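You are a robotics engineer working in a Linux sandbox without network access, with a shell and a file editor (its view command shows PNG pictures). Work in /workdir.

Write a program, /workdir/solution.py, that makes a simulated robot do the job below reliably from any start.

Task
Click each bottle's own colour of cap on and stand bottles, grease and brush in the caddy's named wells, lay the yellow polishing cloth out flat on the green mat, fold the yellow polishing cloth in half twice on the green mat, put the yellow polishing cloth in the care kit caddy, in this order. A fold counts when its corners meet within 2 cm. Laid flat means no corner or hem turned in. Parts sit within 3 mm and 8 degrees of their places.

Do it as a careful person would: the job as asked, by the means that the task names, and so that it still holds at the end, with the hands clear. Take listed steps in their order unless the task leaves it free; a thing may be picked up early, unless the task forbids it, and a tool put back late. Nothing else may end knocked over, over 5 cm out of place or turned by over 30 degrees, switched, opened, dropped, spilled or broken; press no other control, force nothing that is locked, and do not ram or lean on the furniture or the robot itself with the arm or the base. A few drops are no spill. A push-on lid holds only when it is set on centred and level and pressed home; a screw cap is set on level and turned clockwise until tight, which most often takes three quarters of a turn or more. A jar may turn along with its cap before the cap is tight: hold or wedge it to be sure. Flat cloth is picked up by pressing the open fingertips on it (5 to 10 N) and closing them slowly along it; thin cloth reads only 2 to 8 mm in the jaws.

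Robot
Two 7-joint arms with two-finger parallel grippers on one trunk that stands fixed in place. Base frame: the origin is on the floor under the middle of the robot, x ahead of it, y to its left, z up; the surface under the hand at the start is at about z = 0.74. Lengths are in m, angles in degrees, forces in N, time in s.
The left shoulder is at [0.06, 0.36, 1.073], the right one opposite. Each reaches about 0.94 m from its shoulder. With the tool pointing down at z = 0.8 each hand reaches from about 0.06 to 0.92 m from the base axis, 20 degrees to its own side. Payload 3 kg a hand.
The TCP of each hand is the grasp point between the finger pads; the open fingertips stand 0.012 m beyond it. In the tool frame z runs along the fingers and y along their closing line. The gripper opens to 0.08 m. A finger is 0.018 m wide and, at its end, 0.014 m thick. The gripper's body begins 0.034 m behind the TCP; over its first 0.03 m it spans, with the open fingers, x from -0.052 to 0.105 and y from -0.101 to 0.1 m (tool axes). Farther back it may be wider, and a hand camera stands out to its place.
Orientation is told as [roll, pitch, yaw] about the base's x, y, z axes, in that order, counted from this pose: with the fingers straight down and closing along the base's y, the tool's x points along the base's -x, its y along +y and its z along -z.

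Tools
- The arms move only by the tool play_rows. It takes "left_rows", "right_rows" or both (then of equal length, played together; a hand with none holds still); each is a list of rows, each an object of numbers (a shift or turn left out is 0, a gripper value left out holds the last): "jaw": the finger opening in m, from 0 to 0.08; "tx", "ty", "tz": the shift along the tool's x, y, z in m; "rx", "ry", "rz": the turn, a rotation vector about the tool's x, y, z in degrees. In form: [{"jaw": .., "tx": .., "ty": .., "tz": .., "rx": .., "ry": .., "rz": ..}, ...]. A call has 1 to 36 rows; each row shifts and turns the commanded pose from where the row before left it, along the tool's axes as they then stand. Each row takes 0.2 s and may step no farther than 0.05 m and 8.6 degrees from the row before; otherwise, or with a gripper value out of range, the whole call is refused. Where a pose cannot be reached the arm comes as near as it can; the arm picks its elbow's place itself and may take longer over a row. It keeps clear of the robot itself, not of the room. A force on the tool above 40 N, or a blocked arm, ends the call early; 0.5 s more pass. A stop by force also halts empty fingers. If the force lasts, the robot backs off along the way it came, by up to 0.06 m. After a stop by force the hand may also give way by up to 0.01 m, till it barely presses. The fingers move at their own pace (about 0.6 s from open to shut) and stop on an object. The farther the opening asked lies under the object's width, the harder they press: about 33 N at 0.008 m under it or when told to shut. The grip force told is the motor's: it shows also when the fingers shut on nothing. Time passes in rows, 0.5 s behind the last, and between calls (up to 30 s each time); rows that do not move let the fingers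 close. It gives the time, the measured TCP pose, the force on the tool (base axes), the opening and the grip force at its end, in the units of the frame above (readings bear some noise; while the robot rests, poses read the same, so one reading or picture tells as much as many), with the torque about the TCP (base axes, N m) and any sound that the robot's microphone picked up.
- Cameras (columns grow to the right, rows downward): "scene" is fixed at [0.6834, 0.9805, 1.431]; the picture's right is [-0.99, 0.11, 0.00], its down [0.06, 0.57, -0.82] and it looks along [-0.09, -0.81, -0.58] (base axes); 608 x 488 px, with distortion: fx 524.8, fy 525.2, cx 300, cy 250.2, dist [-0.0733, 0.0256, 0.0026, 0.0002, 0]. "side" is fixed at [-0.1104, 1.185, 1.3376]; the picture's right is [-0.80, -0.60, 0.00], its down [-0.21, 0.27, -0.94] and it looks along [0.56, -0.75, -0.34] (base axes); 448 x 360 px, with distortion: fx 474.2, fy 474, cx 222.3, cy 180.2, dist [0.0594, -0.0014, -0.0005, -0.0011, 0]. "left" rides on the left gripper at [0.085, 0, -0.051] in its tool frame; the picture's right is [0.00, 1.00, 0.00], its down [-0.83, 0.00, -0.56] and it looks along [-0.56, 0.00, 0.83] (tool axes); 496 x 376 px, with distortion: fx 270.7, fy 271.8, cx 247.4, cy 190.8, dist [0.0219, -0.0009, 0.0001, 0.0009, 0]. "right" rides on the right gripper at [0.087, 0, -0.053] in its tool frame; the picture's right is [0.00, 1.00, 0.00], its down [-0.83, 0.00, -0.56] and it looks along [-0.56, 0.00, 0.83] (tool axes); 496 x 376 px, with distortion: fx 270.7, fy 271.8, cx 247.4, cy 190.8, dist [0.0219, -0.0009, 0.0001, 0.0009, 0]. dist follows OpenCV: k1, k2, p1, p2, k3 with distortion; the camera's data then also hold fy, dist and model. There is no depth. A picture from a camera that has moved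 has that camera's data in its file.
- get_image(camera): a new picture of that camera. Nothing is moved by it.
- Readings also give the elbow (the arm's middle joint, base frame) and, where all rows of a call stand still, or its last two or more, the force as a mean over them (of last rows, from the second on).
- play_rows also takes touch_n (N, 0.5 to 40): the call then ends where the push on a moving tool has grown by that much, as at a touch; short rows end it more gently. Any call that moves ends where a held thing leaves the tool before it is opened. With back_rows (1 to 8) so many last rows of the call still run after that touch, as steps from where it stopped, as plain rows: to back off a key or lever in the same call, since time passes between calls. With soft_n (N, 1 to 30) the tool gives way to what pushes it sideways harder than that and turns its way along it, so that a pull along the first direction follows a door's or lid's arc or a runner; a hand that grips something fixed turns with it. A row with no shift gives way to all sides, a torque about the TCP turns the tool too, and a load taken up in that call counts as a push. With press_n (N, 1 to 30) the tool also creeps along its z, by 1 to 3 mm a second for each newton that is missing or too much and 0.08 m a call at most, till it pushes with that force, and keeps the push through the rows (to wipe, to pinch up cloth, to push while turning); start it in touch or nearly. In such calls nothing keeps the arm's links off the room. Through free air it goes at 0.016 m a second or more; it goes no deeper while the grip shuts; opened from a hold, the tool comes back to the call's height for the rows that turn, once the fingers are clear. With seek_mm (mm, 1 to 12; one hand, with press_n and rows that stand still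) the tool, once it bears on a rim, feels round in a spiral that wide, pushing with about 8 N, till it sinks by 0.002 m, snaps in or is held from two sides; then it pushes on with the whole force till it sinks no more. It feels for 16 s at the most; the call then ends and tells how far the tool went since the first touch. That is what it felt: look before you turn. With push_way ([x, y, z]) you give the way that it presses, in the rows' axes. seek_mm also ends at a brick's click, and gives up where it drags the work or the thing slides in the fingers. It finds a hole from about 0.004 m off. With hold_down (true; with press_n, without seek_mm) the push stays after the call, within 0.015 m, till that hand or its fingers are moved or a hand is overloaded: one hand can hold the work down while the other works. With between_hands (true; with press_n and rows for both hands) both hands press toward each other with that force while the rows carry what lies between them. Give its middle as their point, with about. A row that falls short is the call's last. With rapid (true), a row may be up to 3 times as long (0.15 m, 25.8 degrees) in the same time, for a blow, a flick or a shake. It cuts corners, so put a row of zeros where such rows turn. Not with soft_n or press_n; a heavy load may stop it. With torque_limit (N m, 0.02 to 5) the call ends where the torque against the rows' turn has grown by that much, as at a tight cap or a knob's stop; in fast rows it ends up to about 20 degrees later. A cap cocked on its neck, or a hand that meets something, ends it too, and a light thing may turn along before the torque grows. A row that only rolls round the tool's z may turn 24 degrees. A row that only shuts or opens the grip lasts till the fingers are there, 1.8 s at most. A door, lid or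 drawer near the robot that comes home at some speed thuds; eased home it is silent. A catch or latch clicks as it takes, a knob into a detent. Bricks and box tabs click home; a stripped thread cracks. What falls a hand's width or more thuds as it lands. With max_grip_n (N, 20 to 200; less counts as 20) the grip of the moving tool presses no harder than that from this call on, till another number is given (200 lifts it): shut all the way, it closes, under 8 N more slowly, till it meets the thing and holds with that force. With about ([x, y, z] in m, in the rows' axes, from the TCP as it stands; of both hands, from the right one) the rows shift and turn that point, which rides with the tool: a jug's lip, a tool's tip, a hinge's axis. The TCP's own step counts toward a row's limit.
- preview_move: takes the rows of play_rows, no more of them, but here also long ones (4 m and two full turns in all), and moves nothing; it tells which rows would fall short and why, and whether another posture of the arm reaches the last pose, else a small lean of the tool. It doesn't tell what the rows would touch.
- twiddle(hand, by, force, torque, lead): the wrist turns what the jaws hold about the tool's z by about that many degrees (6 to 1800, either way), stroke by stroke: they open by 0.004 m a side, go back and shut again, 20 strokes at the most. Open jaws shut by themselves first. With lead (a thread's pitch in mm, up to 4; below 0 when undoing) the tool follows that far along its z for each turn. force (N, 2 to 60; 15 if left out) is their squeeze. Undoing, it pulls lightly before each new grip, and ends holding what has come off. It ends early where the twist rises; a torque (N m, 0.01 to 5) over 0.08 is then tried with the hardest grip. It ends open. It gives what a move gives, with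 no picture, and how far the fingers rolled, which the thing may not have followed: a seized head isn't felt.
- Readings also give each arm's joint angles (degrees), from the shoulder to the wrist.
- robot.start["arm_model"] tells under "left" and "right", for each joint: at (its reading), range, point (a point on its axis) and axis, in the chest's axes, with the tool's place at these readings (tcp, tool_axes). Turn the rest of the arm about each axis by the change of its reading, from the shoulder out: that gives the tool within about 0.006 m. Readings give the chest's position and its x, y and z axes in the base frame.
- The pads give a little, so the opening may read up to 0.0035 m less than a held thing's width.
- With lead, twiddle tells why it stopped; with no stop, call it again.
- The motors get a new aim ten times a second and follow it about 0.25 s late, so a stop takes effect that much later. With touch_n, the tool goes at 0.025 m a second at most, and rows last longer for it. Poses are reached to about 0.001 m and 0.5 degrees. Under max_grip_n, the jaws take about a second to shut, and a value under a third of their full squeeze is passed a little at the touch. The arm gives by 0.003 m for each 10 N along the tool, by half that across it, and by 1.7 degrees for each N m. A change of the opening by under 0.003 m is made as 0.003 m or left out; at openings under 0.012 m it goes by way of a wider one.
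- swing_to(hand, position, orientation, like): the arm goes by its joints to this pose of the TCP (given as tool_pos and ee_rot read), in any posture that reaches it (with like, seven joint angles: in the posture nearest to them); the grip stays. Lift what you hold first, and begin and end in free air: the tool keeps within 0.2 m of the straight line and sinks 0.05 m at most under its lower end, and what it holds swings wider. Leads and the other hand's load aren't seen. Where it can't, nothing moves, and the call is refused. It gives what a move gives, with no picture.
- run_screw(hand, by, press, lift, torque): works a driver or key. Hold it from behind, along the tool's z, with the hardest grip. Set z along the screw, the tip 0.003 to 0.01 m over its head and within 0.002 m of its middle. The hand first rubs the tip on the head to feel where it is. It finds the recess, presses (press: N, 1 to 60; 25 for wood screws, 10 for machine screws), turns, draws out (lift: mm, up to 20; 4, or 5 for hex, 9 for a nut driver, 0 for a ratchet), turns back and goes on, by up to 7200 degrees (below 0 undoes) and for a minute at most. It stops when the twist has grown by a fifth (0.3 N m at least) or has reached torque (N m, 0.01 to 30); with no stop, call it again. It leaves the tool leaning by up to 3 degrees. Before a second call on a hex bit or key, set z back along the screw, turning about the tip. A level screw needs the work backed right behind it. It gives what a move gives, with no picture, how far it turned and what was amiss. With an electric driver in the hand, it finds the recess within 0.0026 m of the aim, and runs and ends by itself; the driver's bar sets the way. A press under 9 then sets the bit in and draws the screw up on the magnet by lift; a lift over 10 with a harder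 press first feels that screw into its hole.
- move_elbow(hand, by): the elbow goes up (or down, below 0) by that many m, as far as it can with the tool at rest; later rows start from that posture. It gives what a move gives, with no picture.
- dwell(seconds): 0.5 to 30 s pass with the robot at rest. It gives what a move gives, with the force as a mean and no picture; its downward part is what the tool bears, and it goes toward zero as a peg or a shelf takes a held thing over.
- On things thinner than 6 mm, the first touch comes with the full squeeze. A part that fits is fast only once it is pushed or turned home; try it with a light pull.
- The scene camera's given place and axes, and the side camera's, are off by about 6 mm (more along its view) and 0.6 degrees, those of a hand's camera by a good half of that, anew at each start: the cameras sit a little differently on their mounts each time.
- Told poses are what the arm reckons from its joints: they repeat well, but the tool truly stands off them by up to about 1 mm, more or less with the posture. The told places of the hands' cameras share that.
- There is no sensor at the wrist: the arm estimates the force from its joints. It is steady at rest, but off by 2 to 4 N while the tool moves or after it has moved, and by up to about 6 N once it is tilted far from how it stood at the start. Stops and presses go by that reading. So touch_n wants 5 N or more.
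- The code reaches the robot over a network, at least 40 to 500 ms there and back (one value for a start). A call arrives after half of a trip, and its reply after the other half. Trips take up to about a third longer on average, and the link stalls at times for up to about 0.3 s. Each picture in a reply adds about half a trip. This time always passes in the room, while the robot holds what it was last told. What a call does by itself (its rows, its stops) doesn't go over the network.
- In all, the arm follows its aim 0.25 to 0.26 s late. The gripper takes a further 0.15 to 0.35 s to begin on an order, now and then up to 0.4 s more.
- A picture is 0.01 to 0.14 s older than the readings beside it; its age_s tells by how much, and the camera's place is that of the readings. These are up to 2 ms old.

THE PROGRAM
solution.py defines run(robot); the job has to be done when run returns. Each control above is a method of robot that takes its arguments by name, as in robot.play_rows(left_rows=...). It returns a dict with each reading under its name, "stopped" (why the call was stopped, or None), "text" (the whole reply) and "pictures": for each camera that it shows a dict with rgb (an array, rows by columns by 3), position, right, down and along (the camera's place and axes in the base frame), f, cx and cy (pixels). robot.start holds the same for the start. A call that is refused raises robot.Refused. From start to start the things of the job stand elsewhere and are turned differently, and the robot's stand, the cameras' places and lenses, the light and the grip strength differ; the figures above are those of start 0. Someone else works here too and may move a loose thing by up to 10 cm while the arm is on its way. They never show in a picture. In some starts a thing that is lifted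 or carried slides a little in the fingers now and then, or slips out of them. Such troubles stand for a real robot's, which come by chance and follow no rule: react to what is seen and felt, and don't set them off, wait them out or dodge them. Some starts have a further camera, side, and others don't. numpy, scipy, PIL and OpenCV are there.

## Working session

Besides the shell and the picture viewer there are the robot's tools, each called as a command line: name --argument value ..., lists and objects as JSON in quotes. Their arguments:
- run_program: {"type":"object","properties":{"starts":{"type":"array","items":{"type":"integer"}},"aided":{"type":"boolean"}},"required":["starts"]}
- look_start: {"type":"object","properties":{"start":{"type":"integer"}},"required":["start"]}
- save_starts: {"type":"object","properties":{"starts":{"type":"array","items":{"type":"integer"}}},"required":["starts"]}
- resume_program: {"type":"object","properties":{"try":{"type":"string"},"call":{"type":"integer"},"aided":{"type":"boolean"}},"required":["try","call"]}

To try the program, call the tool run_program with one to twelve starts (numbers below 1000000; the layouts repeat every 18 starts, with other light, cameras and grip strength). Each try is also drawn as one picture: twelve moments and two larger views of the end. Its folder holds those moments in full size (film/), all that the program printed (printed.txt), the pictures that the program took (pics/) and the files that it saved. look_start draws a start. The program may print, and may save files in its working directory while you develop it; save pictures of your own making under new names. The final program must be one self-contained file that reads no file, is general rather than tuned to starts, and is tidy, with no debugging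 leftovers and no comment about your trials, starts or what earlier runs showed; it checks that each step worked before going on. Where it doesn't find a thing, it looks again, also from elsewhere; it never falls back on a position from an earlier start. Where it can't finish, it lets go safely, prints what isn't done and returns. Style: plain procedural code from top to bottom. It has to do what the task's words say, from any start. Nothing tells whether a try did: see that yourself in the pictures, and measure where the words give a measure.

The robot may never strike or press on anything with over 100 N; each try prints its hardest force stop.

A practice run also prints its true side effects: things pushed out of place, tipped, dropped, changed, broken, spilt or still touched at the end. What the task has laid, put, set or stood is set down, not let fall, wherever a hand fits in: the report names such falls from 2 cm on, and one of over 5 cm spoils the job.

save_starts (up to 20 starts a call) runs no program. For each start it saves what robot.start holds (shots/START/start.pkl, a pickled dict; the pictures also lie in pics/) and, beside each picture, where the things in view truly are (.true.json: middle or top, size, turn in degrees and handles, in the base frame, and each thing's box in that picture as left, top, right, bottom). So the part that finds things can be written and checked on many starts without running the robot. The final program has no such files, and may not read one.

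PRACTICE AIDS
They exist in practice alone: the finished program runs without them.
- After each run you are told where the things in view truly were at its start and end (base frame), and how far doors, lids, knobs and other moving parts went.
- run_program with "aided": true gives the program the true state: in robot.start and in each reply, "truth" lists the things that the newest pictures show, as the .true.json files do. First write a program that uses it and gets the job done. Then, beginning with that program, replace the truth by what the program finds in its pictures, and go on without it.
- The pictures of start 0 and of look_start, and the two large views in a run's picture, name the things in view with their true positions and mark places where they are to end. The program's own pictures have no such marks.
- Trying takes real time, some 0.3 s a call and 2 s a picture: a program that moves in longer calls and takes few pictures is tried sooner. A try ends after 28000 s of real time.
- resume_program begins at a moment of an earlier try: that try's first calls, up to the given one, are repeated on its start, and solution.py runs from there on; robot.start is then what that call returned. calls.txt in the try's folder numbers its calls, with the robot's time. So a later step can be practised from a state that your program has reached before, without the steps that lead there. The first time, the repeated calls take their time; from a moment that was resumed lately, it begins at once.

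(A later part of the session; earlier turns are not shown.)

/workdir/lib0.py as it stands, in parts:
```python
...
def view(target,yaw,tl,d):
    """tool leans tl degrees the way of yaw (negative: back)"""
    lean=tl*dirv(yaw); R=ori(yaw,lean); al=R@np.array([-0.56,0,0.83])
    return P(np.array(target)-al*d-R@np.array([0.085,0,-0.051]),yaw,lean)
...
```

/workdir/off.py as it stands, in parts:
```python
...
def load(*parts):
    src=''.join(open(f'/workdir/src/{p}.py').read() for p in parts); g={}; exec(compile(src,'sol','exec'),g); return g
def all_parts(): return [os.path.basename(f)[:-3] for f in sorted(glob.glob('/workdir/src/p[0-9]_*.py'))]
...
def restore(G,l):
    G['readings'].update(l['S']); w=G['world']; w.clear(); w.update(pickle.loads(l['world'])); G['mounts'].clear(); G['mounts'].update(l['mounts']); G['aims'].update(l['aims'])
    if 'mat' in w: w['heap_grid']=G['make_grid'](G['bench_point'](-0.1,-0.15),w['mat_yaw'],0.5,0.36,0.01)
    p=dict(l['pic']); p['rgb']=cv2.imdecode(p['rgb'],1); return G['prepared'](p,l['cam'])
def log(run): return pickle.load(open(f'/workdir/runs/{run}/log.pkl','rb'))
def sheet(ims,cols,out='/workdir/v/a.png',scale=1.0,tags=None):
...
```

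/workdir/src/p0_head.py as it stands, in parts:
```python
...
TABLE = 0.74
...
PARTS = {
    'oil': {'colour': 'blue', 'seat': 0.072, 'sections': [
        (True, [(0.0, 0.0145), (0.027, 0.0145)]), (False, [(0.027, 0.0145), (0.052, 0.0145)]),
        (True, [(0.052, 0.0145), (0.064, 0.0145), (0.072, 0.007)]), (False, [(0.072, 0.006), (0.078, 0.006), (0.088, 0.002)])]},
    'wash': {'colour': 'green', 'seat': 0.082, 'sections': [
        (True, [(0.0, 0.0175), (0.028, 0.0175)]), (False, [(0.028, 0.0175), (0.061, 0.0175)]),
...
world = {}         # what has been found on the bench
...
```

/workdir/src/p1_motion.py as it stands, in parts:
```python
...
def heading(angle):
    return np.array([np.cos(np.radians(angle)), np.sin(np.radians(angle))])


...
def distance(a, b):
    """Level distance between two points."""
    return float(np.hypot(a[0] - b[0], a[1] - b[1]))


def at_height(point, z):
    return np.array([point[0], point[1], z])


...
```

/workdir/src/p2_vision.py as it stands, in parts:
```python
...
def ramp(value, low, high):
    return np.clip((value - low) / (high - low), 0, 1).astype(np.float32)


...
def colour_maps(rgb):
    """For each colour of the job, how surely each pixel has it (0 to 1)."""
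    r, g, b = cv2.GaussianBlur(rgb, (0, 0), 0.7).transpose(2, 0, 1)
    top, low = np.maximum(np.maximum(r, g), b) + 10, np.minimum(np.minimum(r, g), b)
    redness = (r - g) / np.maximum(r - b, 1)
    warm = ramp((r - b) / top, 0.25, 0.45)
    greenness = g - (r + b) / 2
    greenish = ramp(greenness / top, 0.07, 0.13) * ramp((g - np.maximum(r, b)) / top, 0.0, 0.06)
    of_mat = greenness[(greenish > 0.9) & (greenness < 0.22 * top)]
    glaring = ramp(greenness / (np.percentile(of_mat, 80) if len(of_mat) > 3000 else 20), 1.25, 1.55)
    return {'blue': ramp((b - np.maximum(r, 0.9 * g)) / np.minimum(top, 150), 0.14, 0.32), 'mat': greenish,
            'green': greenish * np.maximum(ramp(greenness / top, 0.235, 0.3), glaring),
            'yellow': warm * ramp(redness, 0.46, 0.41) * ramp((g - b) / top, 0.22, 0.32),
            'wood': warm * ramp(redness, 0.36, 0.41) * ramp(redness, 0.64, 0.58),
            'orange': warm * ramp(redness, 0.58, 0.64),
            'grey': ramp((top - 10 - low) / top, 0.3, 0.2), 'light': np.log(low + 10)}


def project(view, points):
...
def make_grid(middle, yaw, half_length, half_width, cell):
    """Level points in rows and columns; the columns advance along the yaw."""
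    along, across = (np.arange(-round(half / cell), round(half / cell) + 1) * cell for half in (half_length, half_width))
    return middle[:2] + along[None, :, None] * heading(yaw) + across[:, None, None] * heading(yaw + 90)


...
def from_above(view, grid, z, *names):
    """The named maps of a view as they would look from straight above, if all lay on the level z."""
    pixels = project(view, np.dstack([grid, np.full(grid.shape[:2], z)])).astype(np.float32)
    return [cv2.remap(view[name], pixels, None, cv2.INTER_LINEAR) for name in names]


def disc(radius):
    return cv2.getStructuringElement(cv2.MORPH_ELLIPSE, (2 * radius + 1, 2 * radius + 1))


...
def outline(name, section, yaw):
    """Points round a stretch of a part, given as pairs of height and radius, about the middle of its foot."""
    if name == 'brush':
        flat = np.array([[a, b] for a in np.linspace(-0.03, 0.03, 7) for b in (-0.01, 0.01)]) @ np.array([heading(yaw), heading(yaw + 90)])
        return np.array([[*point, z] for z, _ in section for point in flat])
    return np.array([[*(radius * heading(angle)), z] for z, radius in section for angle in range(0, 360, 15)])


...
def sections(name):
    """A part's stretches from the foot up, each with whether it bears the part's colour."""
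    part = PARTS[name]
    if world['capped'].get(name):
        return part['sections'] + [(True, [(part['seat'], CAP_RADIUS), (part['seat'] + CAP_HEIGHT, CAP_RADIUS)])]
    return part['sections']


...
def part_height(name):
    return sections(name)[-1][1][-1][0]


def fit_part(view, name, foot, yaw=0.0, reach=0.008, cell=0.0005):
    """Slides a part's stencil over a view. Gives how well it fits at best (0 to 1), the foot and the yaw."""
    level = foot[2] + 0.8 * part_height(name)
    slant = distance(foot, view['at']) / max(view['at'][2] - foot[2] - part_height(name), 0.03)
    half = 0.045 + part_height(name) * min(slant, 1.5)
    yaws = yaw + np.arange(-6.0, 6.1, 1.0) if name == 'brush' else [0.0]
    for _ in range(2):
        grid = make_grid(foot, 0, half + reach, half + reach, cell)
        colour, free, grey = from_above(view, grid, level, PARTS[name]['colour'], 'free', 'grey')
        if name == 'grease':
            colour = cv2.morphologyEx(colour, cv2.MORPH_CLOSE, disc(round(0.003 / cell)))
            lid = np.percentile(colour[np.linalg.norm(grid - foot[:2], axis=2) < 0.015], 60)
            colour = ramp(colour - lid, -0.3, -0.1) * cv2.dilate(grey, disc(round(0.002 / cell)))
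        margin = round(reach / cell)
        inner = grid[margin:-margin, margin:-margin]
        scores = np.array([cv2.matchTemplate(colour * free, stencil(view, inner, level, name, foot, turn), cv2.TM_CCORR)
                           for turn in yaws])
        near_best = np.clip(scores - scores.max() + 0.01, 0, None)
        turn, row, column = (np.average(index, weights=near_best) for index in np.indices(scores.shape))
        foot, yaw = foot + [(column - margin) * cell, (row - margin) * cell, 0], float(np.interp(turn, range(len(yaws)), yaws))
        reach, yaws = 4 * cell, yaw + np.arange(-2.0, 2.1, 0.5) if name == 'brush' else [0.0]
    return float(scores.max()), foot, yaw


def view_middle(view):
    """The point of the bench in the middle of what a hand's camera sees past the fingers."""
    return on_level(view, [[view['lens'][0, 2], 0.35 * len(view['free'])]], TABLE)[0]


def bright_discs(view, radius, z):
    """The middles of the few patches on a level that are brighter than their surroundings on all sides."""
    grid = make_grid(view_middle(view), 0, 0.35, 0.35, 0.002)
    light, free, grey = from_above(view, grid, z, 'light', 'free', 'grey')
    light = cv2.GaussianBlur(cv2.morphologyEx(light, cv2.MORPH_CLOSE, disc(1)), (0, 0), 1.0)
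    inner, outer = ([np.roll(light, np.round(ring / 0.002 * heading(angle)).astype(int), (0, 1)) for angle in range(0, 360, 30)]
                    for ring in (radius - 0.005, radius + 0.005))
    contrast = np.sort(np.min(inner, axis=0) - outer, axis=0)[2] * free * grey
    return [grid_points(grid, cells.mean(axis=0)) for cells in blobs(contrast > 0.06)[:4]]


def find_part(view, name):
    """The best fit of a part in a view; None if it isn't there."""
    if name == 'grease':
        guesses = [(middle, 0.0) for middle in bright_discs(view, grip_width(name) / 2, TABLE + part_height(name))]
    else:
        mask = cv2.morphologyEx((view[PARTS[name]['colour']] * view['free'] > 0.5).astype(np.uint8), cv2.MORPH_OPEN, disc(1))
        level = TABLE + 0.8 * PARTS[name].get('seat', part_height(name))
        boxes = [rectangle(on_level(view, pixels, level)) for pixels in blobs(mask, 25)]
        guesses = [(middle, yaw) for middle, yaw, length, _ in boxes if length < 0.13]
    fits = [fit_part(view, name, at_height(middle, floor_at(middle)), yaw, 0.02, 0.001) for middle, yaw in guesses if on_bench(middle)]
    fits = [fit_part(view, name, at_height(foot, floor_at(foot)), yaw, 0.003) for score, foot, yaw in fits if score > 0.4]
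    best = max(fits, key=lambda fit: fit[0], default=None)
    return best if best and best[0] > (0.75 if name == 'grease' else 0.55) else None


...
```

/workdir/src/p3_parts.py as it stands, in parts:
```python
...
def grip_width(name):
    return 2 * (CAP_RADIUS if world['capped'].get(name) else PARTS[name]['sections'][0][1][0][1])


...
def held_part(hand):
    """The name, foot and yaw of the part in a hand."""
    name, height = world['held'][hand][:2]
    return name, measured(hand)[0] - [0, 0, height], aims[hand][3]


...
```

```bash
cd /workdir; cat > t14.py <<'EOF'
from off import *
G=load(*all_parts()); globals().update(G)
ims=[];tags=[]
for run,ks in (('013_start1',(10,11,12,13,15)),('013_start4',(10,11,12,14))):
    L=log(run)
    for k in ks:
        v=restore(G,L[k]); ims.append(v['rgb']); tags.append(f'{run[-6:]} #{k}')
        if L[k]['truth']:
            for t in L[k]['truth']:
                if t['name'] in('chain brush','grease tub','care kit caddy'): print(run,k,{a:b for a,b in t.items() if a not in ('box',)})
        print('   world',{n:(np.round(p[0],4),round(p[1],1)) for n,p in world['parts'].items() if n in('brush','grease')},np.round(world['caddy'],4))
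sheet(ims,3,tags=tags)
EOF
python3 t14.py | cut -c1-330
```

```text
013_start1 10 {'name': 'grease tub', 'centre': [0.544, 0.149, 0.759], 'size': [0.04, 0.04, 0.038], 'yaw': -122.0, 'tilt': 0, 'foot_top_z': [0.74, 0.778]}
013_start1 10 {'name': 'chain brush', 'centre': [0.477, 0.229, 0.758], 'size': [0.02, 0.06, 0.036], 'yaw': -60.0, 'tilt': 0, 'foot_top_z': [0.74, 0.776]}
013_start1 10 {'name': 'care kit caddy', 'top': [0.377, 0.121, 0.744], 'size': [0.17, 0.17], 'yaw': -135.0}
013_start1 10 {'name': 'care kit caddy', 'centre': [0.408, 0.09, 0.751], 'size': [0.18, 0.268, 0.022], 'yaw': -135.0, 'tilt': 0, 'foot_top_z': [0.74, 0.762]}
   world {'brush': (array([0.4783, 0.2281, 0.74  ]), 29.0), 'grease': (array([0.5442, 0.1483, 0.74  ]), 0.0)} [ 4.078000e-01  8.780000e-02 -3.146205e+02]
013_start1 11 {'name': 'grease tub', 'centre': [0.544, 0.149, 0.759], 'size': [0.04, 0.04, 0.038], 'yaw': -122.0, 'tilt': 0, 'foot_top_z': [0.74, 0.778]}
013_start1 11 {'name': 'chain brush', 'centre': [0.429, -0.027, 0.941], 'size': [0.02, 0.06, 0.036], 'yaw': -135.0, 'tilt': 0, 'foot_top_z': [0.923, 0.959]}
013_start1 11 {'name': 'care kit caddy', 'top': [0.377, 0.121, 0.744], 'size': [0.17, 0.17], 'yaw': -135.0}
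013_start1 11 {'name': 'care kit caddy', 'centre': [0.408, 0.09, 0.751], 'size': [0.18, 0.268, 0.022], 'yaw': -135.0, 'tilt': 0, 'foot_top_z': [0.74, 0.762]}
   world {'grease': (array([0.5431, 0.1489, 0.74  ]), 0.0)} [ 4.078000e-01  8.780000e-02 -3.146205e+02]
013_start1 12 {'name': 'grease tub', 'centre': [0.544, 0.149, 0.759], 'size': [0.04, 0.04, 0.038], 'yaw': -122.0, 'tilt': 0, 'foot_top_z': [0.74, 0.778]}
013_start1 12 {'name': 'chain brush', 'centre': [0.427, -0.028, 0.762], 'size': [0.02, 0.06, 0.036], 'yaw': -136.0, 'tilt': 0, 'foot_top_z': [0.744, 0.78]}
013_start1 12 {'name': 'care kit caddy', 'top': [0.378, 0.118, 0.744], 'size': [0.17, 0.17], 'yaw': -136.0}
013_start1 12 {'name': 'care kit caddy', 'centre': [0.408, 0.087, 0.751], 'size': [0.18, 0.268, 0.022], 'yaw': -136.0, 'tilt': 0, 'foot_top_z': [0.74, 0.762]}
   world {'grease': (array([0.5431, 0.1489, 0.74  ]), 0.0), 'brush': (array([ 0.4227, -0.0237,  0.7484]), np.float64(-46.4))} [ 4.086000e-01  8.830000e-02 -3.150135e+02]
013_start1 13 {'name': 'grease tub', 'centre': [0.544, 0.149, 0.759], 'size': [0.04, 0.04, 0.038], 'yaw': -122.0, 'tilt': 0, 'foot_top_z': [0.74, 0.778]}
013_start1 13 {'name': 'chain brush', 'centre': [0.427, -0.028, 0.762], 'size': [0.02, 0.06, 0.036], 'yaw': -136.0, 'tilt': 0, 'foot_top_z': [0.744, 0.78]}
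013_start1 13 {'name': 'care kit caddy', 'top': [0.378, 0.118, 0.744], 'size': [0.17, 0.17], 'yaw': -136.0}
013_start1 13 {'name': 'care kit caddy', 'centre': [0.408, 0.087, 0.751], 'size': [0.18, 0.268, 0.022], 'yaw': -136.0, 'tilt': 0, 'foot_top_z': [0.74, 0.762]}
   world {'grease': (array([0.5431, 0.1489, 0.74  ]), 0.0), 'brush': (array([ 0.4268, -0.0293,  0.744 ]), np.float64(-225.8))} [ 4.089000e-01  8.570000e-02 -3.158432e+02]
013_start1 15 {'name': 'grease tub', 'centre': [0.544, 0.149, 0.759], 'size': [0.04, 0.04, 0.038], 'yaw': -122.0, 'tilt': 0, 'foot_top_z': [0.74, 0.778]}
013_start1 15 {'name': 'chain brush', 'centre': [0.427, -0.028, 0.762], 'size': [0.02, 0.06, 0.036], 'yaw': -136.0, 'tilt': 0, 'foot_top_z': [0.744, 0.78]}
013_start1 15 {'name': 'care kit caddy', 'top': [0.378, 0.118, 0.744], 'size': [0.17, 0.17], 'yaw': -136.0}
013_start1 15 {'name': 'care kit caddy', 'centre': [0.408, 0.087, 0.751], 'size': [0.18, 0.268, 0.022], 'yaw': -136.0, 'tilt': 0, 'foot_top_z': [0.74, 0.762]}
   world {'grease': (array([0.5434, 0.151 , 0.74  ]), 0.0), 'brush': (array([ 0.427 , -0.0286,  0.744 ]), np.float64(134.6))} [ 0.4081  0.0863 44.6256]
013_start4 10 {'name': 'grease tub', 'centre': [0.65, 0.063, 0.759], 'size': [0.04, 0.04, 0.038], 'yaw': -115.0, 'tilt': 0, 'foot_top_z': [0.74, 0.778]}
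013_start4 10 {'name': 'chain brush', 'centre': [0.55, 0.169, 0.758], 'size': [0.02, 0.06, 0.036], 'yaw': -133.0, 'tilt': 0, 'foot_top_z': [0.74, 0.776]}
013_start4 10 {'name': 'care kit caddy', 'top': [0.448, 0.05, 0.744], 'size': [0.17, 0.17], 'yaw': -135.0}
013_start4 10 {'name': 'care kit caddy', 'centre': [0.479, 0.019, 0.751], 'size': [0.18, 0.268, 0.022], 'yaw': -135.0, 'tilt': 0, 'foot_top_z': [0.74, 0.762]}
   world {'brush': (array([0.548 , 0.1703, 0.74  ]), 139.7), 'grease': (array([0.6506, 0.0638, 0.74  ]), 0.0)} [ 4.775000e-01  1.440000e-02 -3.144138e+02]
013_start4 11 {'name': 'grease tub', 'centre': [0.65, 0.063, 0.759], 'size': [0.04, 0.04, 0.038], 'yaw': -115.0, 'tilt': 0, 'foot_top_z': [0.74, 0.778]}
013_start4 11 {'name': 'chain brush', 'centre': [0.501, -0.098, 0.937], 'size': [0.02, 0.06, 0.036], 'yaw': -135.0, 'tilt': 1, 'foot_top_z': [0.919, 0.956]}
013_start4 11 {'name': 'care kit caddy', 'top': [0.448, 0.05, 0.744], 'size': [0.17, 0.17], 'yaw': -135.0}
013_start4 11 {'name': 'care kit caddy', 'centre': [0.479, 0.019, 0.751], 'size': [0.18, 0.268, 0.022], 'yaw': -135.0, 'tilt': 0, 'foot_top_z': [0.74, 0.762]}
   world {'grease': (array([0.6502, 0.0634, 0.74  ]), 0.0)} [4.79800e-01 1.89000e-02 4.55131e+01]
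013_start4 12 {'name': 'grease tub', 'centre': [0.65, 0.063, 0.759], 'size': [0.04, 0.04, 0.038], 'yaw': -115.0, 'tilt': 0, 'foot_top_z': [0.74, 0.778]}
013_start4 12 {'name': 'chain brush', 'centre': [0.503, -0.101, 0.941], 'size': [0.02, 0.06, 0.036], 'yaw': -135.0, 'tilt': 14, 'foot_top_z': [0.916, 0.965]}
013_start4 12 {'name': 'care kit caddy', 'top': [0.448, 0.047, 0.744], 'size': [0.17, 0.17], 'yaw': -135.0}
013_start4 12 {'name': 'care kit caddy', 'centre': [0.479, 0.016, 0.751], 'size': [0.18, 0.268, 0.022], 'yaw': -135.0, 'tilt': 0, 'foot_top_z': [0.74, 0.762]}
   world {'grease': (array([0.6502, 0.0634, 0.74  ]), 0.0)} [ 4.785000e-01  1.710000e-02 -3.146408e+02]
013_start4 14 {'name': 'grease tub', 'centre': [0.65, 0.063, 0.759], 'size': [0.04, 0.04, 0.038], 'yaw': -115.0, 'tilt': 0, 'foot_top_z': [0.74, 0.778]}
013_start4 14 {'name': 'chain brush', 'centre': [0.504, -0.108, 0.762], 'size': [0.02, 0.06, 0.036], 'yaw': -136.0, 'tilt': 0, 'foot_top_z': [0.744, 0.78]}
013_start4 14 {'name': 'care kit caddy', 'top': [0.455, 0.039, 0.744], 'size': [0.17, 0.17], 'yaw': -136.0}
013_start4 14 {'name': 'care kit caddy', 'centre': [0.486, 0.008, 0.751], 'size': [0.18, 0.268, 0.022], 'yaw': -136.0, 'tilt': 0, 'foot_top_z': [0.74, 0.762]}
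   world {'grease': (array([0.6502, 0.0634, 0.74  ]), 0.0), 'brush': (array([ 0.5041, -0.1082,  0.744 ]), np.float64(-225.3))} [ 4.852000e-01  6.700000e-03 -3.153367e+02]
```

View /workdir/v/a.png

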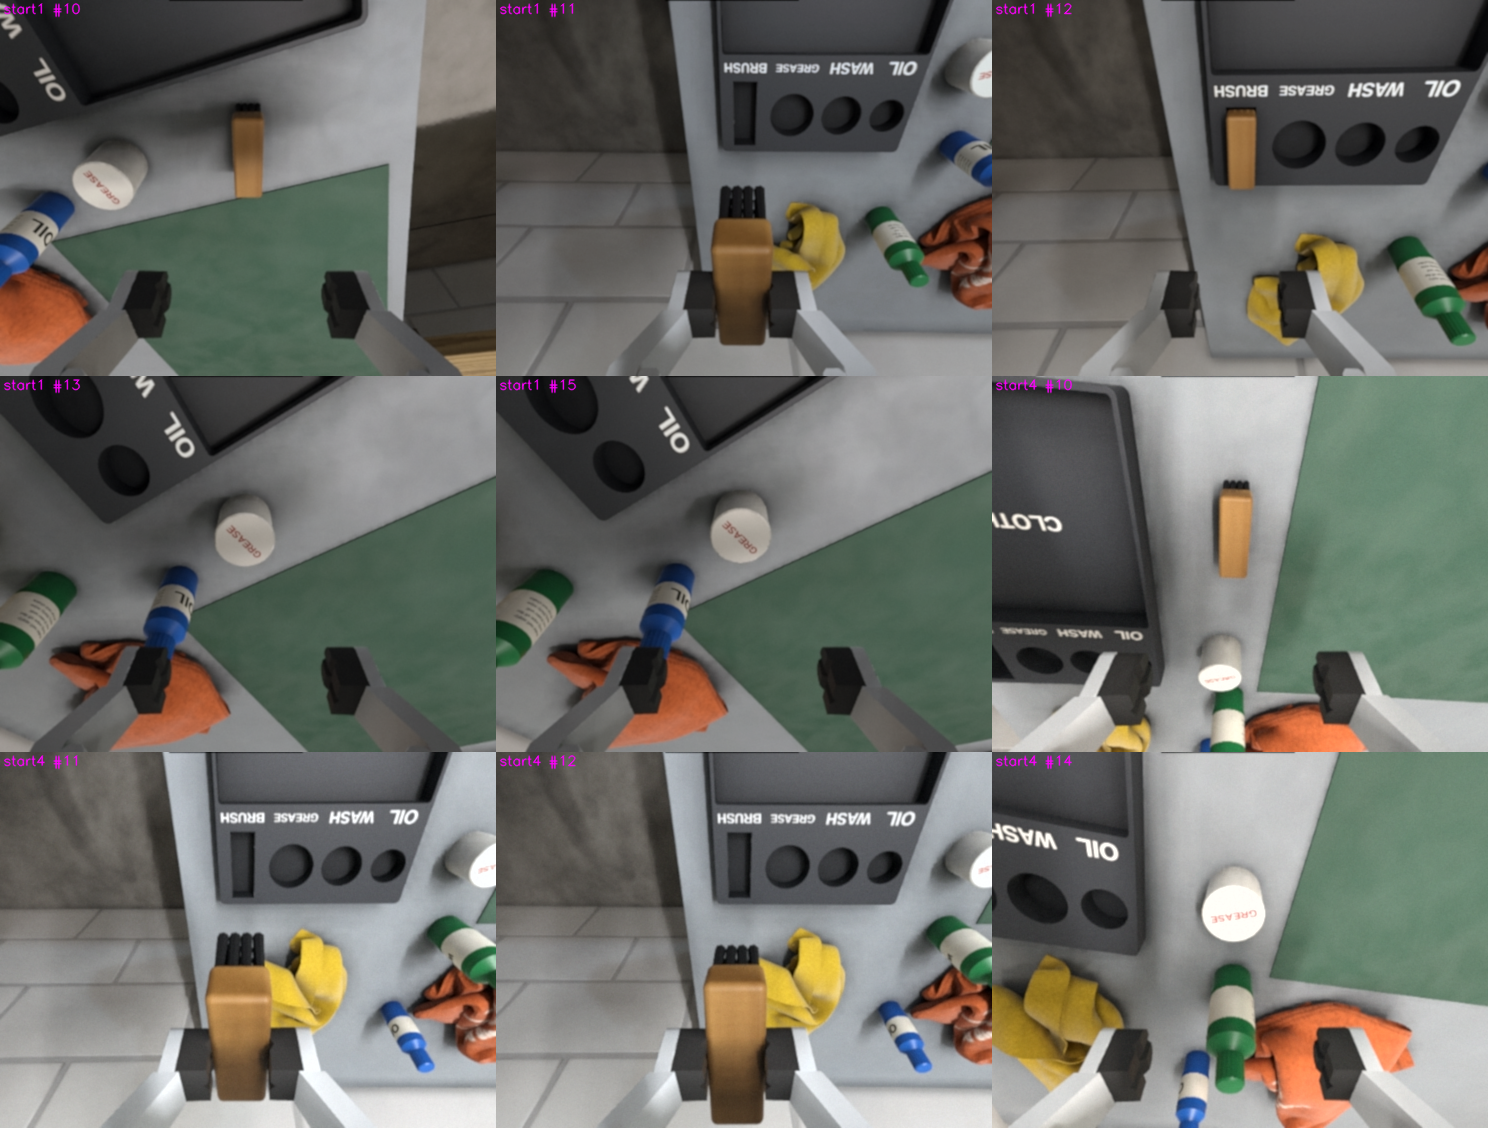

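```bash
cd /workdir; python3 - <<'EOF'
import re
p='src/p2_vision.py'; s=open(p).read()
s=s.replace("""'grey': ramp((top - 10 - low) / top, 0.3, 0.2), 'light': np.log(low + 10)}""","""'grey': ramp((top - 10 - low) / top, 0.3, 0.2), 'light': np.log(low + 10),
            'cream': np.log(low + 10) + 1.5 * np.clip(np.log((r + 10) / (b + 10)), -0.1, 0.15)}""")
a=s.index("        colour, free, grey = from_above(view, grid, level, PARTS[name]['colour'], 'free', 'grey')")
b=s.index("        margin = round(reach / cell)")
s=s[:a]+"        colour, free = from_above(view, grid, level, PARTS[name]['colour'], 'free')\n"+s[b:]
s=s.replace('''    level = foot[2] + 0.8 * part_height(name)
    slant''','''    if name == 'grease':
        return fit_lid(view, foot, reach, cell)
    level = foot[2] + 0.8 * part_height(name)
    slant''')
a=s.index("def bright_discs"); b=s.index("def find_part")
s=s[:a]+s[b:]
a=s.index("def fit_part")
s=s[:a]+'''def fit_lid(view, foot, reach, cell):
    """Seeks the grease tub's pale round lid by its edge. Gives how well it fits (0 to 1), the foot and a yaw."""
    radius, level = grip_width('grease') / 2, foot[2] + part_height('grease')
    grid = make_grid(foot, 0, reach + radius + 0.004, reach + radius + 0.004, cell)
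    cream, free, grey = from_above(view, grid, level, 'cream', 'free', 'grey')
    blur = max(0.8 * cell, (view['at'][2] - level) / view['lens'][0, 0])
    slopes = np.array(np.gradient(cv2.GaussianBlur(cream, (0, 0), blur / cell), cell))[::-1]
    slopes *= cv2.erode(free, disc(1 + round(2 * blur / cell))) / np.hypot(np.linalg.norm(slopes, axis=0), 0.02 / blur)
    offsets = make_grid(np.zeros(2), 0, radius + 0.004, radius + 0.004, cell).transpose(2, 0, 1)
    spans = np.linalg.norm(offsets, axis=0) + 1e-9
    ring, inside = np.exp(-0.5 * ((spans - radius) / blur) ** 2), spans < radius - 0.002
    scores = sum(cv2.matchTemplate(slope.astype(np.float32), (-offset / spans * ring / ring.sum()).astype(np.float32), cv2.TM_CCORR)
                 for slope, offset in zip(slopes, offsets))
    scores *= ramp(cv2.matchTemplate(grey, (inside / inside.sum()).astype(np.float32), cv2.TM_CCORR), 0.4, 0.7)
    near_best = np.clip(scores - scores.max() + 0.03, 0, None)
    row, column = (np.average(index, weights=near_best) - size // 2 for index, size in zip(np.indices(scores.shape), scores.shape))
    return float(scores.max()), foot + [column * cell, row * cell, 0], 0.0


'''+s[a:]
s=s.replace("""        guesses = [(middle, 0.0) for middle in bright_discs(view, grip_width(name) / 2, TABLE + part_height(name))]
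""","""        guesses = [fit_lid(view, at_height(view_middle(view), TABLE), 0.33, 0.002)[1:]]
""")
s=s.replace("(0.75 if name == 'grease' else 0.55)","0.55")
open(p,'w').write(s)
EOF
cat > t15.py <<'EOF'
from off import *
G=load(*all_parts()); globals().update(G)
res=[];neg=[]
for run in sorted(glob.glob('runs/01[23]_start*')):
    if not os.path.exists(run+'/log.pkl'): continue
    L=log(run[5:])
    for k,l in enumerate(L):
        if 'aims' not in l: l['aims']={}
        try: v=restore(G,l)
        except Exception as e: print('skip',run,k,e); break
        if 'grease' in world['stowed'] or any(h[0]=='grease' for h in world['held'].values()): continue
        t=[t for t in l['truth'] or [] if t['name']=='grease tub']
        s,f,_=fit_lid(v,at_height(view_middle(v),TABLE),0.33,0.002)
        s2,f2,_=fit_lid(v,f,0.003,0.0005)
        if t:
            c=np.array(t[0]['centre']); e=(f2-c)[:2]*1000; px=project(v,c+[0,0,0.019])
            vis=15<px[0]<480 and 15<px[1]<360 and v['free'][int(px[1]),int(px[0])]>0.5
            if np.hypot(*e)<12: res.append((s,s2,*e,v['at'][2]))
            else:
                neg.append(s2)
                if vis or s2>0.45: print(run,k,'miss',round(s,2),round(s2,2),px.round(),vis)
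        else: neg.append(s2)
res=np.array(res); print(len(res),np.sort(res[:,1])[:25].round(2),np.median(res[:,1])); print(np.sort(neg)[-10:].round(2))
m=res[:,4]<0.96; print(res[m][:,1:4].round(2))
EOF
time python3 t15.py
```

```text
runs/012_start1 2 miss 0.61 0.48 [107.   7.] False
runs/012_start1 3 miss 0.62 0.57 [550. 182.] False
runs/012_start1 7 miss 0.6 0.46 [787. -86.] False
runs/012_start1 8 miss 0.61 0.61 [ -44. -127.] False
runs/012_start1 11 miss 0.61 0.56 [106.   8.] False
runs/012_start1 12 miss 0.61 0.54 [550. 183.] False
runs/012_start1 16 miss 0.61 0.48 [798. -90.] False
runs/012_start1 17 miss 0.65 0.67 [ -43. -126.] False
runs/012_start1 25 miss 0.6 0.47 [ 806. -101.] False
runs/012_start1 33 miss 0.6 0.47 [801. -91.] False
runs/012_start1 34 miss 0.69 0.71 [ -43. -129.] False
runs/012_start1 42 miss 0.61 0.48 [790. -92.] False
runs/012_start1 43 miss 0.68 0.69 [ -45. -124.] False
runs/012_start1 51 miss 0.59 0.48 [810. -97.] False
runs/012_start1 52 miss 0.7 0.71 [ -41. -127.] False
runs/012_start13 2 miss 0.52 0.47 [283. -84.] False
runs/012_start13 3 miss 0.63 0.5 [547. 178.] False
runs/012_start13 16 miss 0.52 0.49 [281. -75.] False
runs/012_start13 17 miss 0.65 0.55 [548. 178.] False
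runs/012_start13 24 miss 0.51 0.47 [283. -76.] False
runs/012_start13 32 miss 0.53 0.49 [280. -74.] False
runs/012_start13 33 miss 0.63 0.47 [544. 179.] False
runs/012_start13 40 miss 0.52 0.48 [283. -75.] False
runs/012_start13 47 miss 0.53 0.48 [282. -78.] False
runs/012_start13 55 miss 0.53 0.51 [281. -75.] False
runs/012_start13 63 miss 0.56 0.53 [281. -73.] False
runs/012_start13 71 miss 0.55 0.52 [282. -73.] False
runs/012_start13 79 miss 0.52 0.47 [282. -77.] False
runs/012_start13 86 miss 0.54 0.51 [281. -72.] False
runs/012_start13 94 miss 0.54 0.5 [281. -75.] False
runs/012_start13 102 miss 0.53 0.5 [279. -76.] False
runs/012_start13 103 miss 0.64 0.48 [543. 181.] False
runs/012_start13 110 miss 0.55 0.5 [281. -75.] False
runs/012_start13 118 miss 0.53 0.49 [281. -73.] False
runs/012_start13 125 miss 0.53 0.48 [282. -75.] False
runs/012_start13 133 miss 0.53 0.5 [282. -78.] False
runs/012_start13 141 miss 0.56 0.52 [282. -72.] False
runs/012_start13 142 miss 0.63 0.5 [540. 179.] False
runs/012_start13 149 miss 0.54 0.5 [279. -72.] False
runs/012_start13 157 miss 0.53 0.49 [284. -77.] False
runs/012_start13 164 miss 0.54 0.48 [281. -73.] False
runs/012_start13 172 miss 0.54 0.51 [279. -73.] False
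runs/012_start13 180 miss 0.53 0.5 [283. -78.] False
runs/012_start13 188 miss 0.52 0.49 [279. -76.] False
runs/012_start13 189 miss 0.66 0.57 [544. 182.] False
runs/012_start13 196 miss 0.54 0.51 [283. -74.] False
runs/012_start16 0 miss 0.56 0.45 [318.   7.] False
runs/012_start16 1 miss 0.56 0.49 [631.  30.] False
runs/012_start16 2 miss 0.62 0.57 [ 206. -151.] False
runs/012_start16 4 miss 0.58 0.5 [464.   7.] False
runs/012_start16 5 miss 0.52 0.49 [ 416. -394.] False
runs/012_start16 7 miss 0.64 0.62 [512. -80.] False
runs/012_start16 10 miss 0.56 0.45 [539. 179.] False
runs/012_start16 12 miss 0.54 0.49 [ 549. -576.] False
runs/012_start16 14 miss 0.55 0.47 [ 370. -212.] False
runs/012_start16 16 miss 0.52 0.5 [630.  28.] False
runs/012_start16 17 miss 0.63 0.58 [ 207. -148.] False
runs/012_start16 20 miss 0.63 0.53 [ 1174. -1757.] False
runs/012_start16 21 miss 0.75 0.67 [366. 255.] True
runs/012_start16 24 miss 0.69 0.54 [586. 113.] False
runs/012_start16 25 miss 0.59 0.48 [811. 194.] False
runs/012_start16 26 miss 0.51 0.5 [851. 123.] False
runs/012_start16 30 miss 0.63 0.58 [ 209. -149.] False
runs/012_start16 31 miss 0.62 0.56 [776. 112.] False
runs/012_start16 32 miss 0.61 0.54 [463.   9.] False
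runs/012_start16 33 miss 0.54 0.54 [ 415. -391.] False
runs/012_start16 36 miss 0.55 0.52 [317.   6.] False
runs/012_start16 37 miss 0.52 0.55 [634.  27.] False
runs/012_start16 38 miss 0.62 0.55 [ 209. -148.] False
runs/012_start16 39 miss 0.63 0.57 [773. 108.] False
runs/012_start16 40 miss 0.61 0.52 [465.   7.] False
runs/012_start16 43 miss 0.54 0.48 [318.   6.] False
runs/012_start16 44 miss 0.5 0.54 [636.  29.] False
runs/012_start16 45 miss 0.6 0.54 [ 208. -149.] False
runs/012_start16 47 miss 0.61 0.53 [465.   6.] False
runs/012_start16 48 miss 0.53 0.5 [ 408. -388.] False
runs/012_start16 52 miss 0.63 0.58 [ 210. -145.] False
runs/012_start16 53 miss 0.63 0.57 [773. 110.] False
runs/012_start16 54 miss 0.6 0.48 [464.   5.] False
runs/012_start4 3 miss 0.57 0.51 [541. 166.] False
runs/012_start4 7 miss 0.54 0.47 [787. -95.] False
runs/012_start4 8 miss 0.73 0.75 [-75. -35.] False
runs/012_start4 16 miss 0.56 0.51 [772. -80.] False
runs/012_start4 17 miss 0.73 0.75 [-72. -38.] False
runs/012_start4 21 miss 0.57 0.48 [540. 167.] False
runs/012_start4 25 miss 0.53 0.49 [782. -88.] False
runs/012_start4 26 miss 0.72 0.74 [-74. -34.] False
runs/012_start4 30 miss 0.57 0.5 [539. 165.] False
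runs/012_start4 34 miss 0.57 0.52 [769. -92.] False
runs/012_start4 38 miss 0.58 0.49 [544. 164.] False
runs/012_start4 42 miss 0.54 0.49 [775. -97.] False
runs/012_start4 43 miss 0.72 0.76 [-76. -38.] False
runs/012_start4 52 miss 0.74 0.76 [-73. -35.] False
runs/012_start7 1 miss 0.54 0.49 [ 341. -109.] False
runs/012_start7 3 miss 0.62 0.54 [535. 192.] False
runs/012_start7 6 miss 0.57 0.46 [482.  35.] False
runs/012_start7 7 miss 0.69 0.63 [ 178. -100.] False
runs/012_start7 10 miss 0.65 0.59 [272.  22.] True
runs/012_start7 11 miss 0.59 0.49 [125. 289.] False
runs/012_start7 14 miss 0.54 0.49 [ 343. -112.] False
runs/012_start7 16 miss 0.54 0.49 [ 342. -114.] False
runs/012_start7 18 miss 0.54 0.49 [ 343. -116.] False
runs/012_start7 20 miss 0.54 0.5 [ 341. -115.] False
runs/012_start8 4 miss 0.79 0.69 [123. -56.] False
runs/012_start8 8 miss 0.74 0.69 [133. 284.] False
runs/012_start8 9 miss 0.67 0.43 [218. 305.] True
runs/012_start8 15 miss 0.57 0.48 [-63.  84.] False
runs/012_start8 16 miss 0.62 0.49 [-65.  80.] False
runs/012_start8 20 miss 0.63 0.57 [525. 169.] False
runs/012_start8 29 miss 0.64 0.58 [526. 170.] False
runs/012_start8 38 miss 0.63 0.58 [523. 169.] False
runs/012_start8 47 miss 0.63 0.59 [522. 168.] False
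runs/013_start1 11 miss 0.75 0.73 [506.  71.] False
runs/013_start13 6 miss 0.5 0.47 [-142. -106.] False
runs/013_start13 12 miss 0.51 0.48 [282. -77.] False
runs/013_start13 18 miss 0.66 0.49 [480.  90.] False
runs/013_start13 19 miss 0.58 0.48 [ 243. -134.] False
runs/013_start13 22 miss 0.68 0.63 [491.  84.] False
runs/013_start13 23 miss 0.63 0.49 [564. 104.] False
runs/013_start16 1 miss 0.58 0.58 [601.  47.] False
runs/013_start16 2 miss 0.63 0.6 [512. -83.] False
runs/013_start16 7 miss 0.54 0.49 [ 554. -594.] False
runs/013_start16 8 miss 0.6 0.46 [ 458. -206.] False
runs/013_start16 9 miss 0.53 0.47 [ 293. -242.] False
runs/013_start16 10 miss 0.57 0.51 [158. -20.] False
runs/013_start16 11 miss 0.61 0.5 [ 1176. -1798.] False
runs/013_start16 13 miss 0.55 0.46 [ 758. -379.] False
runs/013_start4 4 miss 0.63 0.49 [ 69. -83.] False
runs/013_start4 5 miss 0.66 0.11 [347. 264.] True
runs/013_start4 7 miss 0.59 0.51 [548. -30.] False
runs/013_start4 11 miss 0.68 0.64 [499. 113.] False
runs/013_start4 12 miss 0.68 0.66 [501. 113.] False
runs/013_start7 1 miss 0.56 0.51 [331. -73.] False
runs/013_start7 3 miss 0.56 0.07 [479.  31.] True
runs/013_start7 4 miss 0.69 0.62 [179. -99.] False
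runs/013_start7 7 miss 0.61 0.5 [278.  17.] True
runs/013_start7 12 miss 0.75 0.73 [497.  81.] False
runs/013_start7 13 miss 0.74 0.7 [495.  83.] False
runs/013_start7 14 miss 0.63 0.54 [577.  97.] False
runs/013_start8 4 miss 0.81 0.7 [123. -59.] False
runs/013_start8 8 miss 0.76 0.69 [133. 283.] False
runs/013_start8 9 miss 0.68 0.04 [219. 303.] True
runs/013_start8 13 miss 0.68 0.56 [534. 135.] False
runs/013_start8 15 miss 0.75 0.68 [490.  41.] False
runs/013_start8 16 miss 0.76 0.66 [ 193. -113.] False
352 [0.14 0.53 0.55 0.55 0.56 0.56 0.57 0.57 0.57 0.59 0.62 0.72 0.72 0.73
 0.73 0.74 0.74 0.74 0.75 0.75 0.75 0.75 0.75 0.75 0.76] 0.9621716737747192
[0.7  0.71 0.71 0.73 0.73 0.74 0.75 0.75 0.76 0.76]
[[ 0.96 -4.88  6.05]
 [ 0.97 -0.56  2.92]
 [ 0.97 -0.38  0.61]
 [ 0.98 -0.11  0.39]
 [ 0.97 -0.76  0.4 ]
 [ 0.98 -0.33  0.45]
 [ 0.98 -0.41  0.41]
 [ 0.98 -0.35  0.03]
 [ 0.98 -0.54  0.2 ]
 [ 0.97 -0.6   0.48]
 [ 0.98 -0.37  0.47]
 [ 0.98 -0.33  0.6 ]
 [ 0.97 -0.47  1.01]
 [ 0.98 -0.26  0.4 ]
 [ 0.98 -0.5   0.41]
 [ 0.97 -0.25  0.47]
 [ 0.98 -0.48  0.24]
 [ 0.98 -0.42  0.39]
 [ 0.98 -0.52  0.53]
 [ 0.98 -0.69  0.36]
 [ 0.98 -0.43  0.2 ]
 [ 0.98 -0.33  0.62]
 [ 0.97 -1.43 -0.71]
 [ 0.97  0.7  -2.79]
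 [ 0.96 -2.91 -1.78]
 [ 0.93 -1.14  1.44]
 [ 0.96  2.6   0.19]
 [ 0.95 -2.38 -2.46]
 [ 0.96 -0.73  1.46]
 [ 0.57 -0.76  1.49]
 [ 0.62 -0.78  1.77]
 [ 0.55 -0.37  1.38]
 [ 0.57 -0.34  1.21]
 [ 0.53 -1.28  2.4 ]
 [ 0.56 -0.68  1.16]
 [ 0.59 -0.8   1.44]
 [ 0.56 -0.46  1.48]
 [ 0.57 -0.41  1.45]
 [ 0.55 -0.6   1.3 ]
 [ 0.98 -2.76 -2.25]
 [ 0.97 -3.78 -2.38]
 [ 0.96 -2.27 -0.14]
 [ 0.95 -1.31  0.2 ]
 [ 0.95 -1.14 -0.29]
 [ 0.95 -1.48 -0.14]
 [ 0.95 -1.71 -0.79]
 [ 0.94 -1.73  0.15]
 [ 0.95 -2.14 -0.46]
 [ 0.95 -1.63 -0.04]
 [ 0.95 -1.78 -0.16]
 [ 0.97 -4.54  6.08]
 [ 0.97 -0.17  3.33]
 [ 0.98 -0.56  0.85]
 [ 0.9  -3.93 -3.79]
 [ 0.94  0.07  1.62]
 [ 0.94  0.02 -0.15]
 [ 0.97 -1.1  -0.32]
 [ 0.95 -2.1  -0.57]
 [ 0.93  5.25  0.62]
 [ 0.94 -1.05  0.66]
 [ 0.92 -0.35  1.25]
 [ 0.89 -0.54  1.38]
 [ 0.94 -2.95 -1.11]
 [ 0.14 -6.67  8.68]
 [ 0.95 -0.67  1.14]
 [ 0.95 -0.52  1.26]
 [ 0.96 -0.68  0.14]
 [ 0.95  2.63  0.02]
 [ 0.88 -2.48 -2.42]
 [ 0.95 -0.98  1.25]
 [ 0.92 -6.01 -3.47]
 [ 0.97 -0.11  0.  ]
 [ 0.95  0.04  0.77]
 [ 0.95  0.1   0.57]
 [ 0.96 -0.23  0.81]
 [ 0.96 -0.07  0.61]
 [ 0.95  0.08  0.43]
 [ 0.95  0.02  0.64]
 [ 0.9   0.37  0.9 ]
 [ 0.93  0.41  0.83]]
real	0m17.653s
user	0m17.577s
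sys	0m0.965s
```

```bash
cd /workdir; cat > t15.py <<'EOF'
from off import *
G=load(*all_parts()); globals().update(G)
ims=[];tags=[]
for run in sorted(glob.glob('runs/01[23]_start*')):
    if not os.path.exists(run+'/log.pkl'): continue
    L=log(run[5:]); seen=set()
    for k,l in enumerate(L):
        if 'aims' not in l: l['aims']={}
        v=restore(G,l)
        if 'grease' in world['stowed'] or any(h[0]=='grease' for h in world['held'].values()): continue
        t=[t for t in l['truth'] or [] if t['name']=='grease tub']
        if not t: continue
        c=np.array(t[0]['centre']); px=project(v,c+[0,0,0.019])
        vis=15<px[0]<480 and 15<px[1]<360 and v['free'][int(px[1]),int(px[0])]>0.5
        key=tuple((px/25).round())
        if not vis or key in seen: continue
        seen.add(key)
        s,f,_=fit_lid(v,at_height(view_middle(v),TABLE),0.33,0.002)
        s2,f2,_=fit_lid(v,f,0.003,0.0005)
        if s2<0.85 or distance(f2,c)>0.012:
            im=np.pad(v['rgb']*(0.6+0.4*v['free'][...,None]),((80,80),(80,80),(0,0)))[int(px[1]):int(px[1])+160,int(px[0]):int(px[0])+160]
            ims.append(im); tags.append(f'{run[7:8]}_{run[14:]} #{k} {s2:.2f}')
sheet(ims,6,scale=1.3,tags=tags)
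EOF
time python3 t15.py
```

```text
real	0m9.500s
user	0m9.328s
sys	0m0.495s
```

View /workdir/v/a.png

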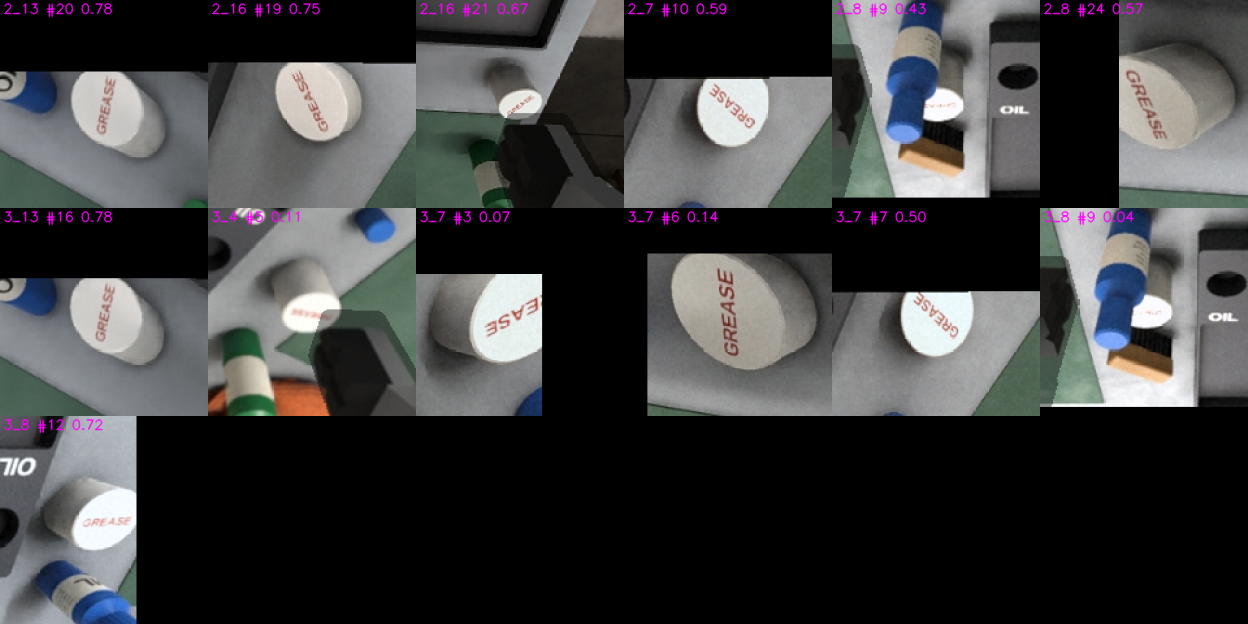

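```bash
cd /workdir; sed -i 's/return best if best and best\[0\] > 0.55 else None/return best if best and best[0] > (0.82 if name == '"'grease'"' else 0.55) else None/' src/p2_vision.py; cat > t16.py <<'EOF'
from off import *
G=load(*all_parts()); globals().update(G)
TN={'oil':'oil bottle','wash':'wash bottle','brush':'chain brush','grease':'grease tub','oil cap':'bottle cap','wash cap':'bottle cap'}
ims=[];tags=[]
for run in sorted(glob.glob('runs/013_start*')):
    L=log(run[5:])
    for k,l in enumerate(L):
        v=restore(G,l); hand=l['cam']
        if hand not in world['held']: continue
        name,foot,yaw=held_part(hand)
        s,f,y=fit_part(v,name,foot,yaw,0.005)
        t=min([t for t in l['truth'] if t['name']==TN[name]],key=lambda t:distance(t['centre'],foot))
        A=np.array([heading(yaw),heading(yaw+90)])
        print(run[-7:],k,name.ljust(8),'%.2f'%s,'fit',(A@(f-foot)[:2]*1000).round(1),round(y-yaw,1),'true',(A@(t['centre']-foot)[:2]*1000).round(1),'dz',round((t['foot_top_z'][0]-foot[2])*1000,1),'tilt',t['tilt'])
        im=v['rgb']*(0.6+0.4*v['free'][...,None]); im=np.ascontiguousarray(im)
        for col,sec in sections(name):
            cv2.polylines(im,[cv2.convexHull(project(v,f+outline(name,sec,y)).astype(np.int32))],True,(255,0,0),1)
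        if len(ims)<18 and run[-1] in '73': ims.append(im[130:,150:350]); tags.append(name)
sheet(ims,7,tags=tags)
EOF
time python3 t16.py
```

```text
_start1 7 oil cap  0.69 fit [-0.1 -0.2] -45.0 true [ 1.1 -0.7] dz 0.8 tilt 0
_start1 9 wash cap 0.43 fit [-3.3 -0.1] -35.0 true [ 0.  -0.3] dz -0.4 tilt 0
_start1 11 brush    0.71 fit [0.  0.3] -1.2 true [1.7 0.4] dz -0.3 tilt 0
start13 7 oil cap  0.70 fit [-1.8  0.6] -20.6 true [-0.3 -0.4] dz 0.1 tilt 1
start13 9 wash cap 0.41 fit [-3.4  0.5] -0.6 true [-0.1 -0.3] dz -0.1 tilt 0
start13 22 brush    0.74 fit [-0.2 -0.4] -0.3 true [-0.3 -0.8] dz 0.3 tilt 0
start13 25 grease   0.24 fit [-0.4 -0.1] 29.4 true [ 0.3 -0.7] dz 0.2 tilt 0
start13 28 wash     0.63 fit [-0.8  0.8] -10.6 true [-0.5 -0.3] dz 0.4 tilt 0
start13 31 oil      0.78 fit [0.4 1.2] -0.6 true [1.7 0.3] dz 0.0 tilt 0
start16 7 oil cap  0.68 fit [-3.1  0.1] 25.0 true [1. 1.] dz -2.1 tilt 0
start16 10 wash cap 0.68 fit [-2.2  0. ] 5.0 true [1.5 0.6] dz -0.3 tilt 0
start16 13 brush    0.75 fit [-0.7 -0.4] -0.2 true [0.5 0.5] dz 0.6 tilt 0
start16 16 grease   0.24 fit [ 1.9 -0.4] -15.0 true [2.3 0. ] dz 0.6 tilt 0
start16 19 wash     0.79 fit [ 0.  -0.5] 35.0 true [1.3 0.6] dz 0.3 tilt 0
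start16 22 oil      0.78 fit [-0.4  0.7] -45.0 true [ 1.7 -0.4] dz 0.3 tilt 0
_start4 7 oil cap  0.64 fit [-3.8  0.3] -15.0 true [ 0.7 -0.2] dz -1.2 tilt 0
_start4 9 wash cap 0.39 fit [-3.4  0.1] -25.0 true [-0.4  0.6] dz 0.2 tilt 1
_start4 11 brush    0.63 fit [-3.7 -0.1] -0.4 true [ 1.4 -0.2] dz -2.8 tilt 1
_start4 12 brush    0.75 fit [ 9.  -0.3] -0.0 true [5.  0.3] dz -6.4 tilt 14
_start7 7 oil cap  0.74 fit [0.2 0.1] 15.0 true [-0.9  0.2] dz 1.3 tilt 0
_start7 10 wash cap 0.68 fit [-1.8  0.4] 25.0 true [0.5 0.9] dz -0.2 tilt 0
_start7 12 brush    0.73 fit [-0.2  0.3] -0.2 true [1.6 0.8] dz -0.3 tilt 0
_start7 13 brush    0.78 fit [3.2 0.4] -0.3 true [1.9 0.9] dz -2.4 tilt 5
_start7 16 grease   0.35 fit [0.7 1. ] -15.0 true [1.5 0. ] dz 0.2 tilt 1
_start7 19 wash     0.77 fit [-0.8  0.5] 25.0 true [-0.7 -0.2] dz 0.2 tilt 1
_start7 22 oil      0.77 fit [0.8 0.3] -45.0 true [1.5 0.2] dz 0.0 tilt 0
_start8 7 oil cap  0.70 fit [-1.3  0.1] -35.0 true [-0.4 -0.4] dz -0.6 tilt 0
_start8 10 wash cap 0.43 fit [-2.4  0.1] -35.0 true [ 0.6 -0. ] dz 0.4 tilt 1
_start8 12 brush    0.72 fit [-1.9 -0.3] -0.8 true [ 1.  -0.3] dz 0.3 tilt 0
real	0m4.594s
user	0m4.574s
sys	0m0.256s
```

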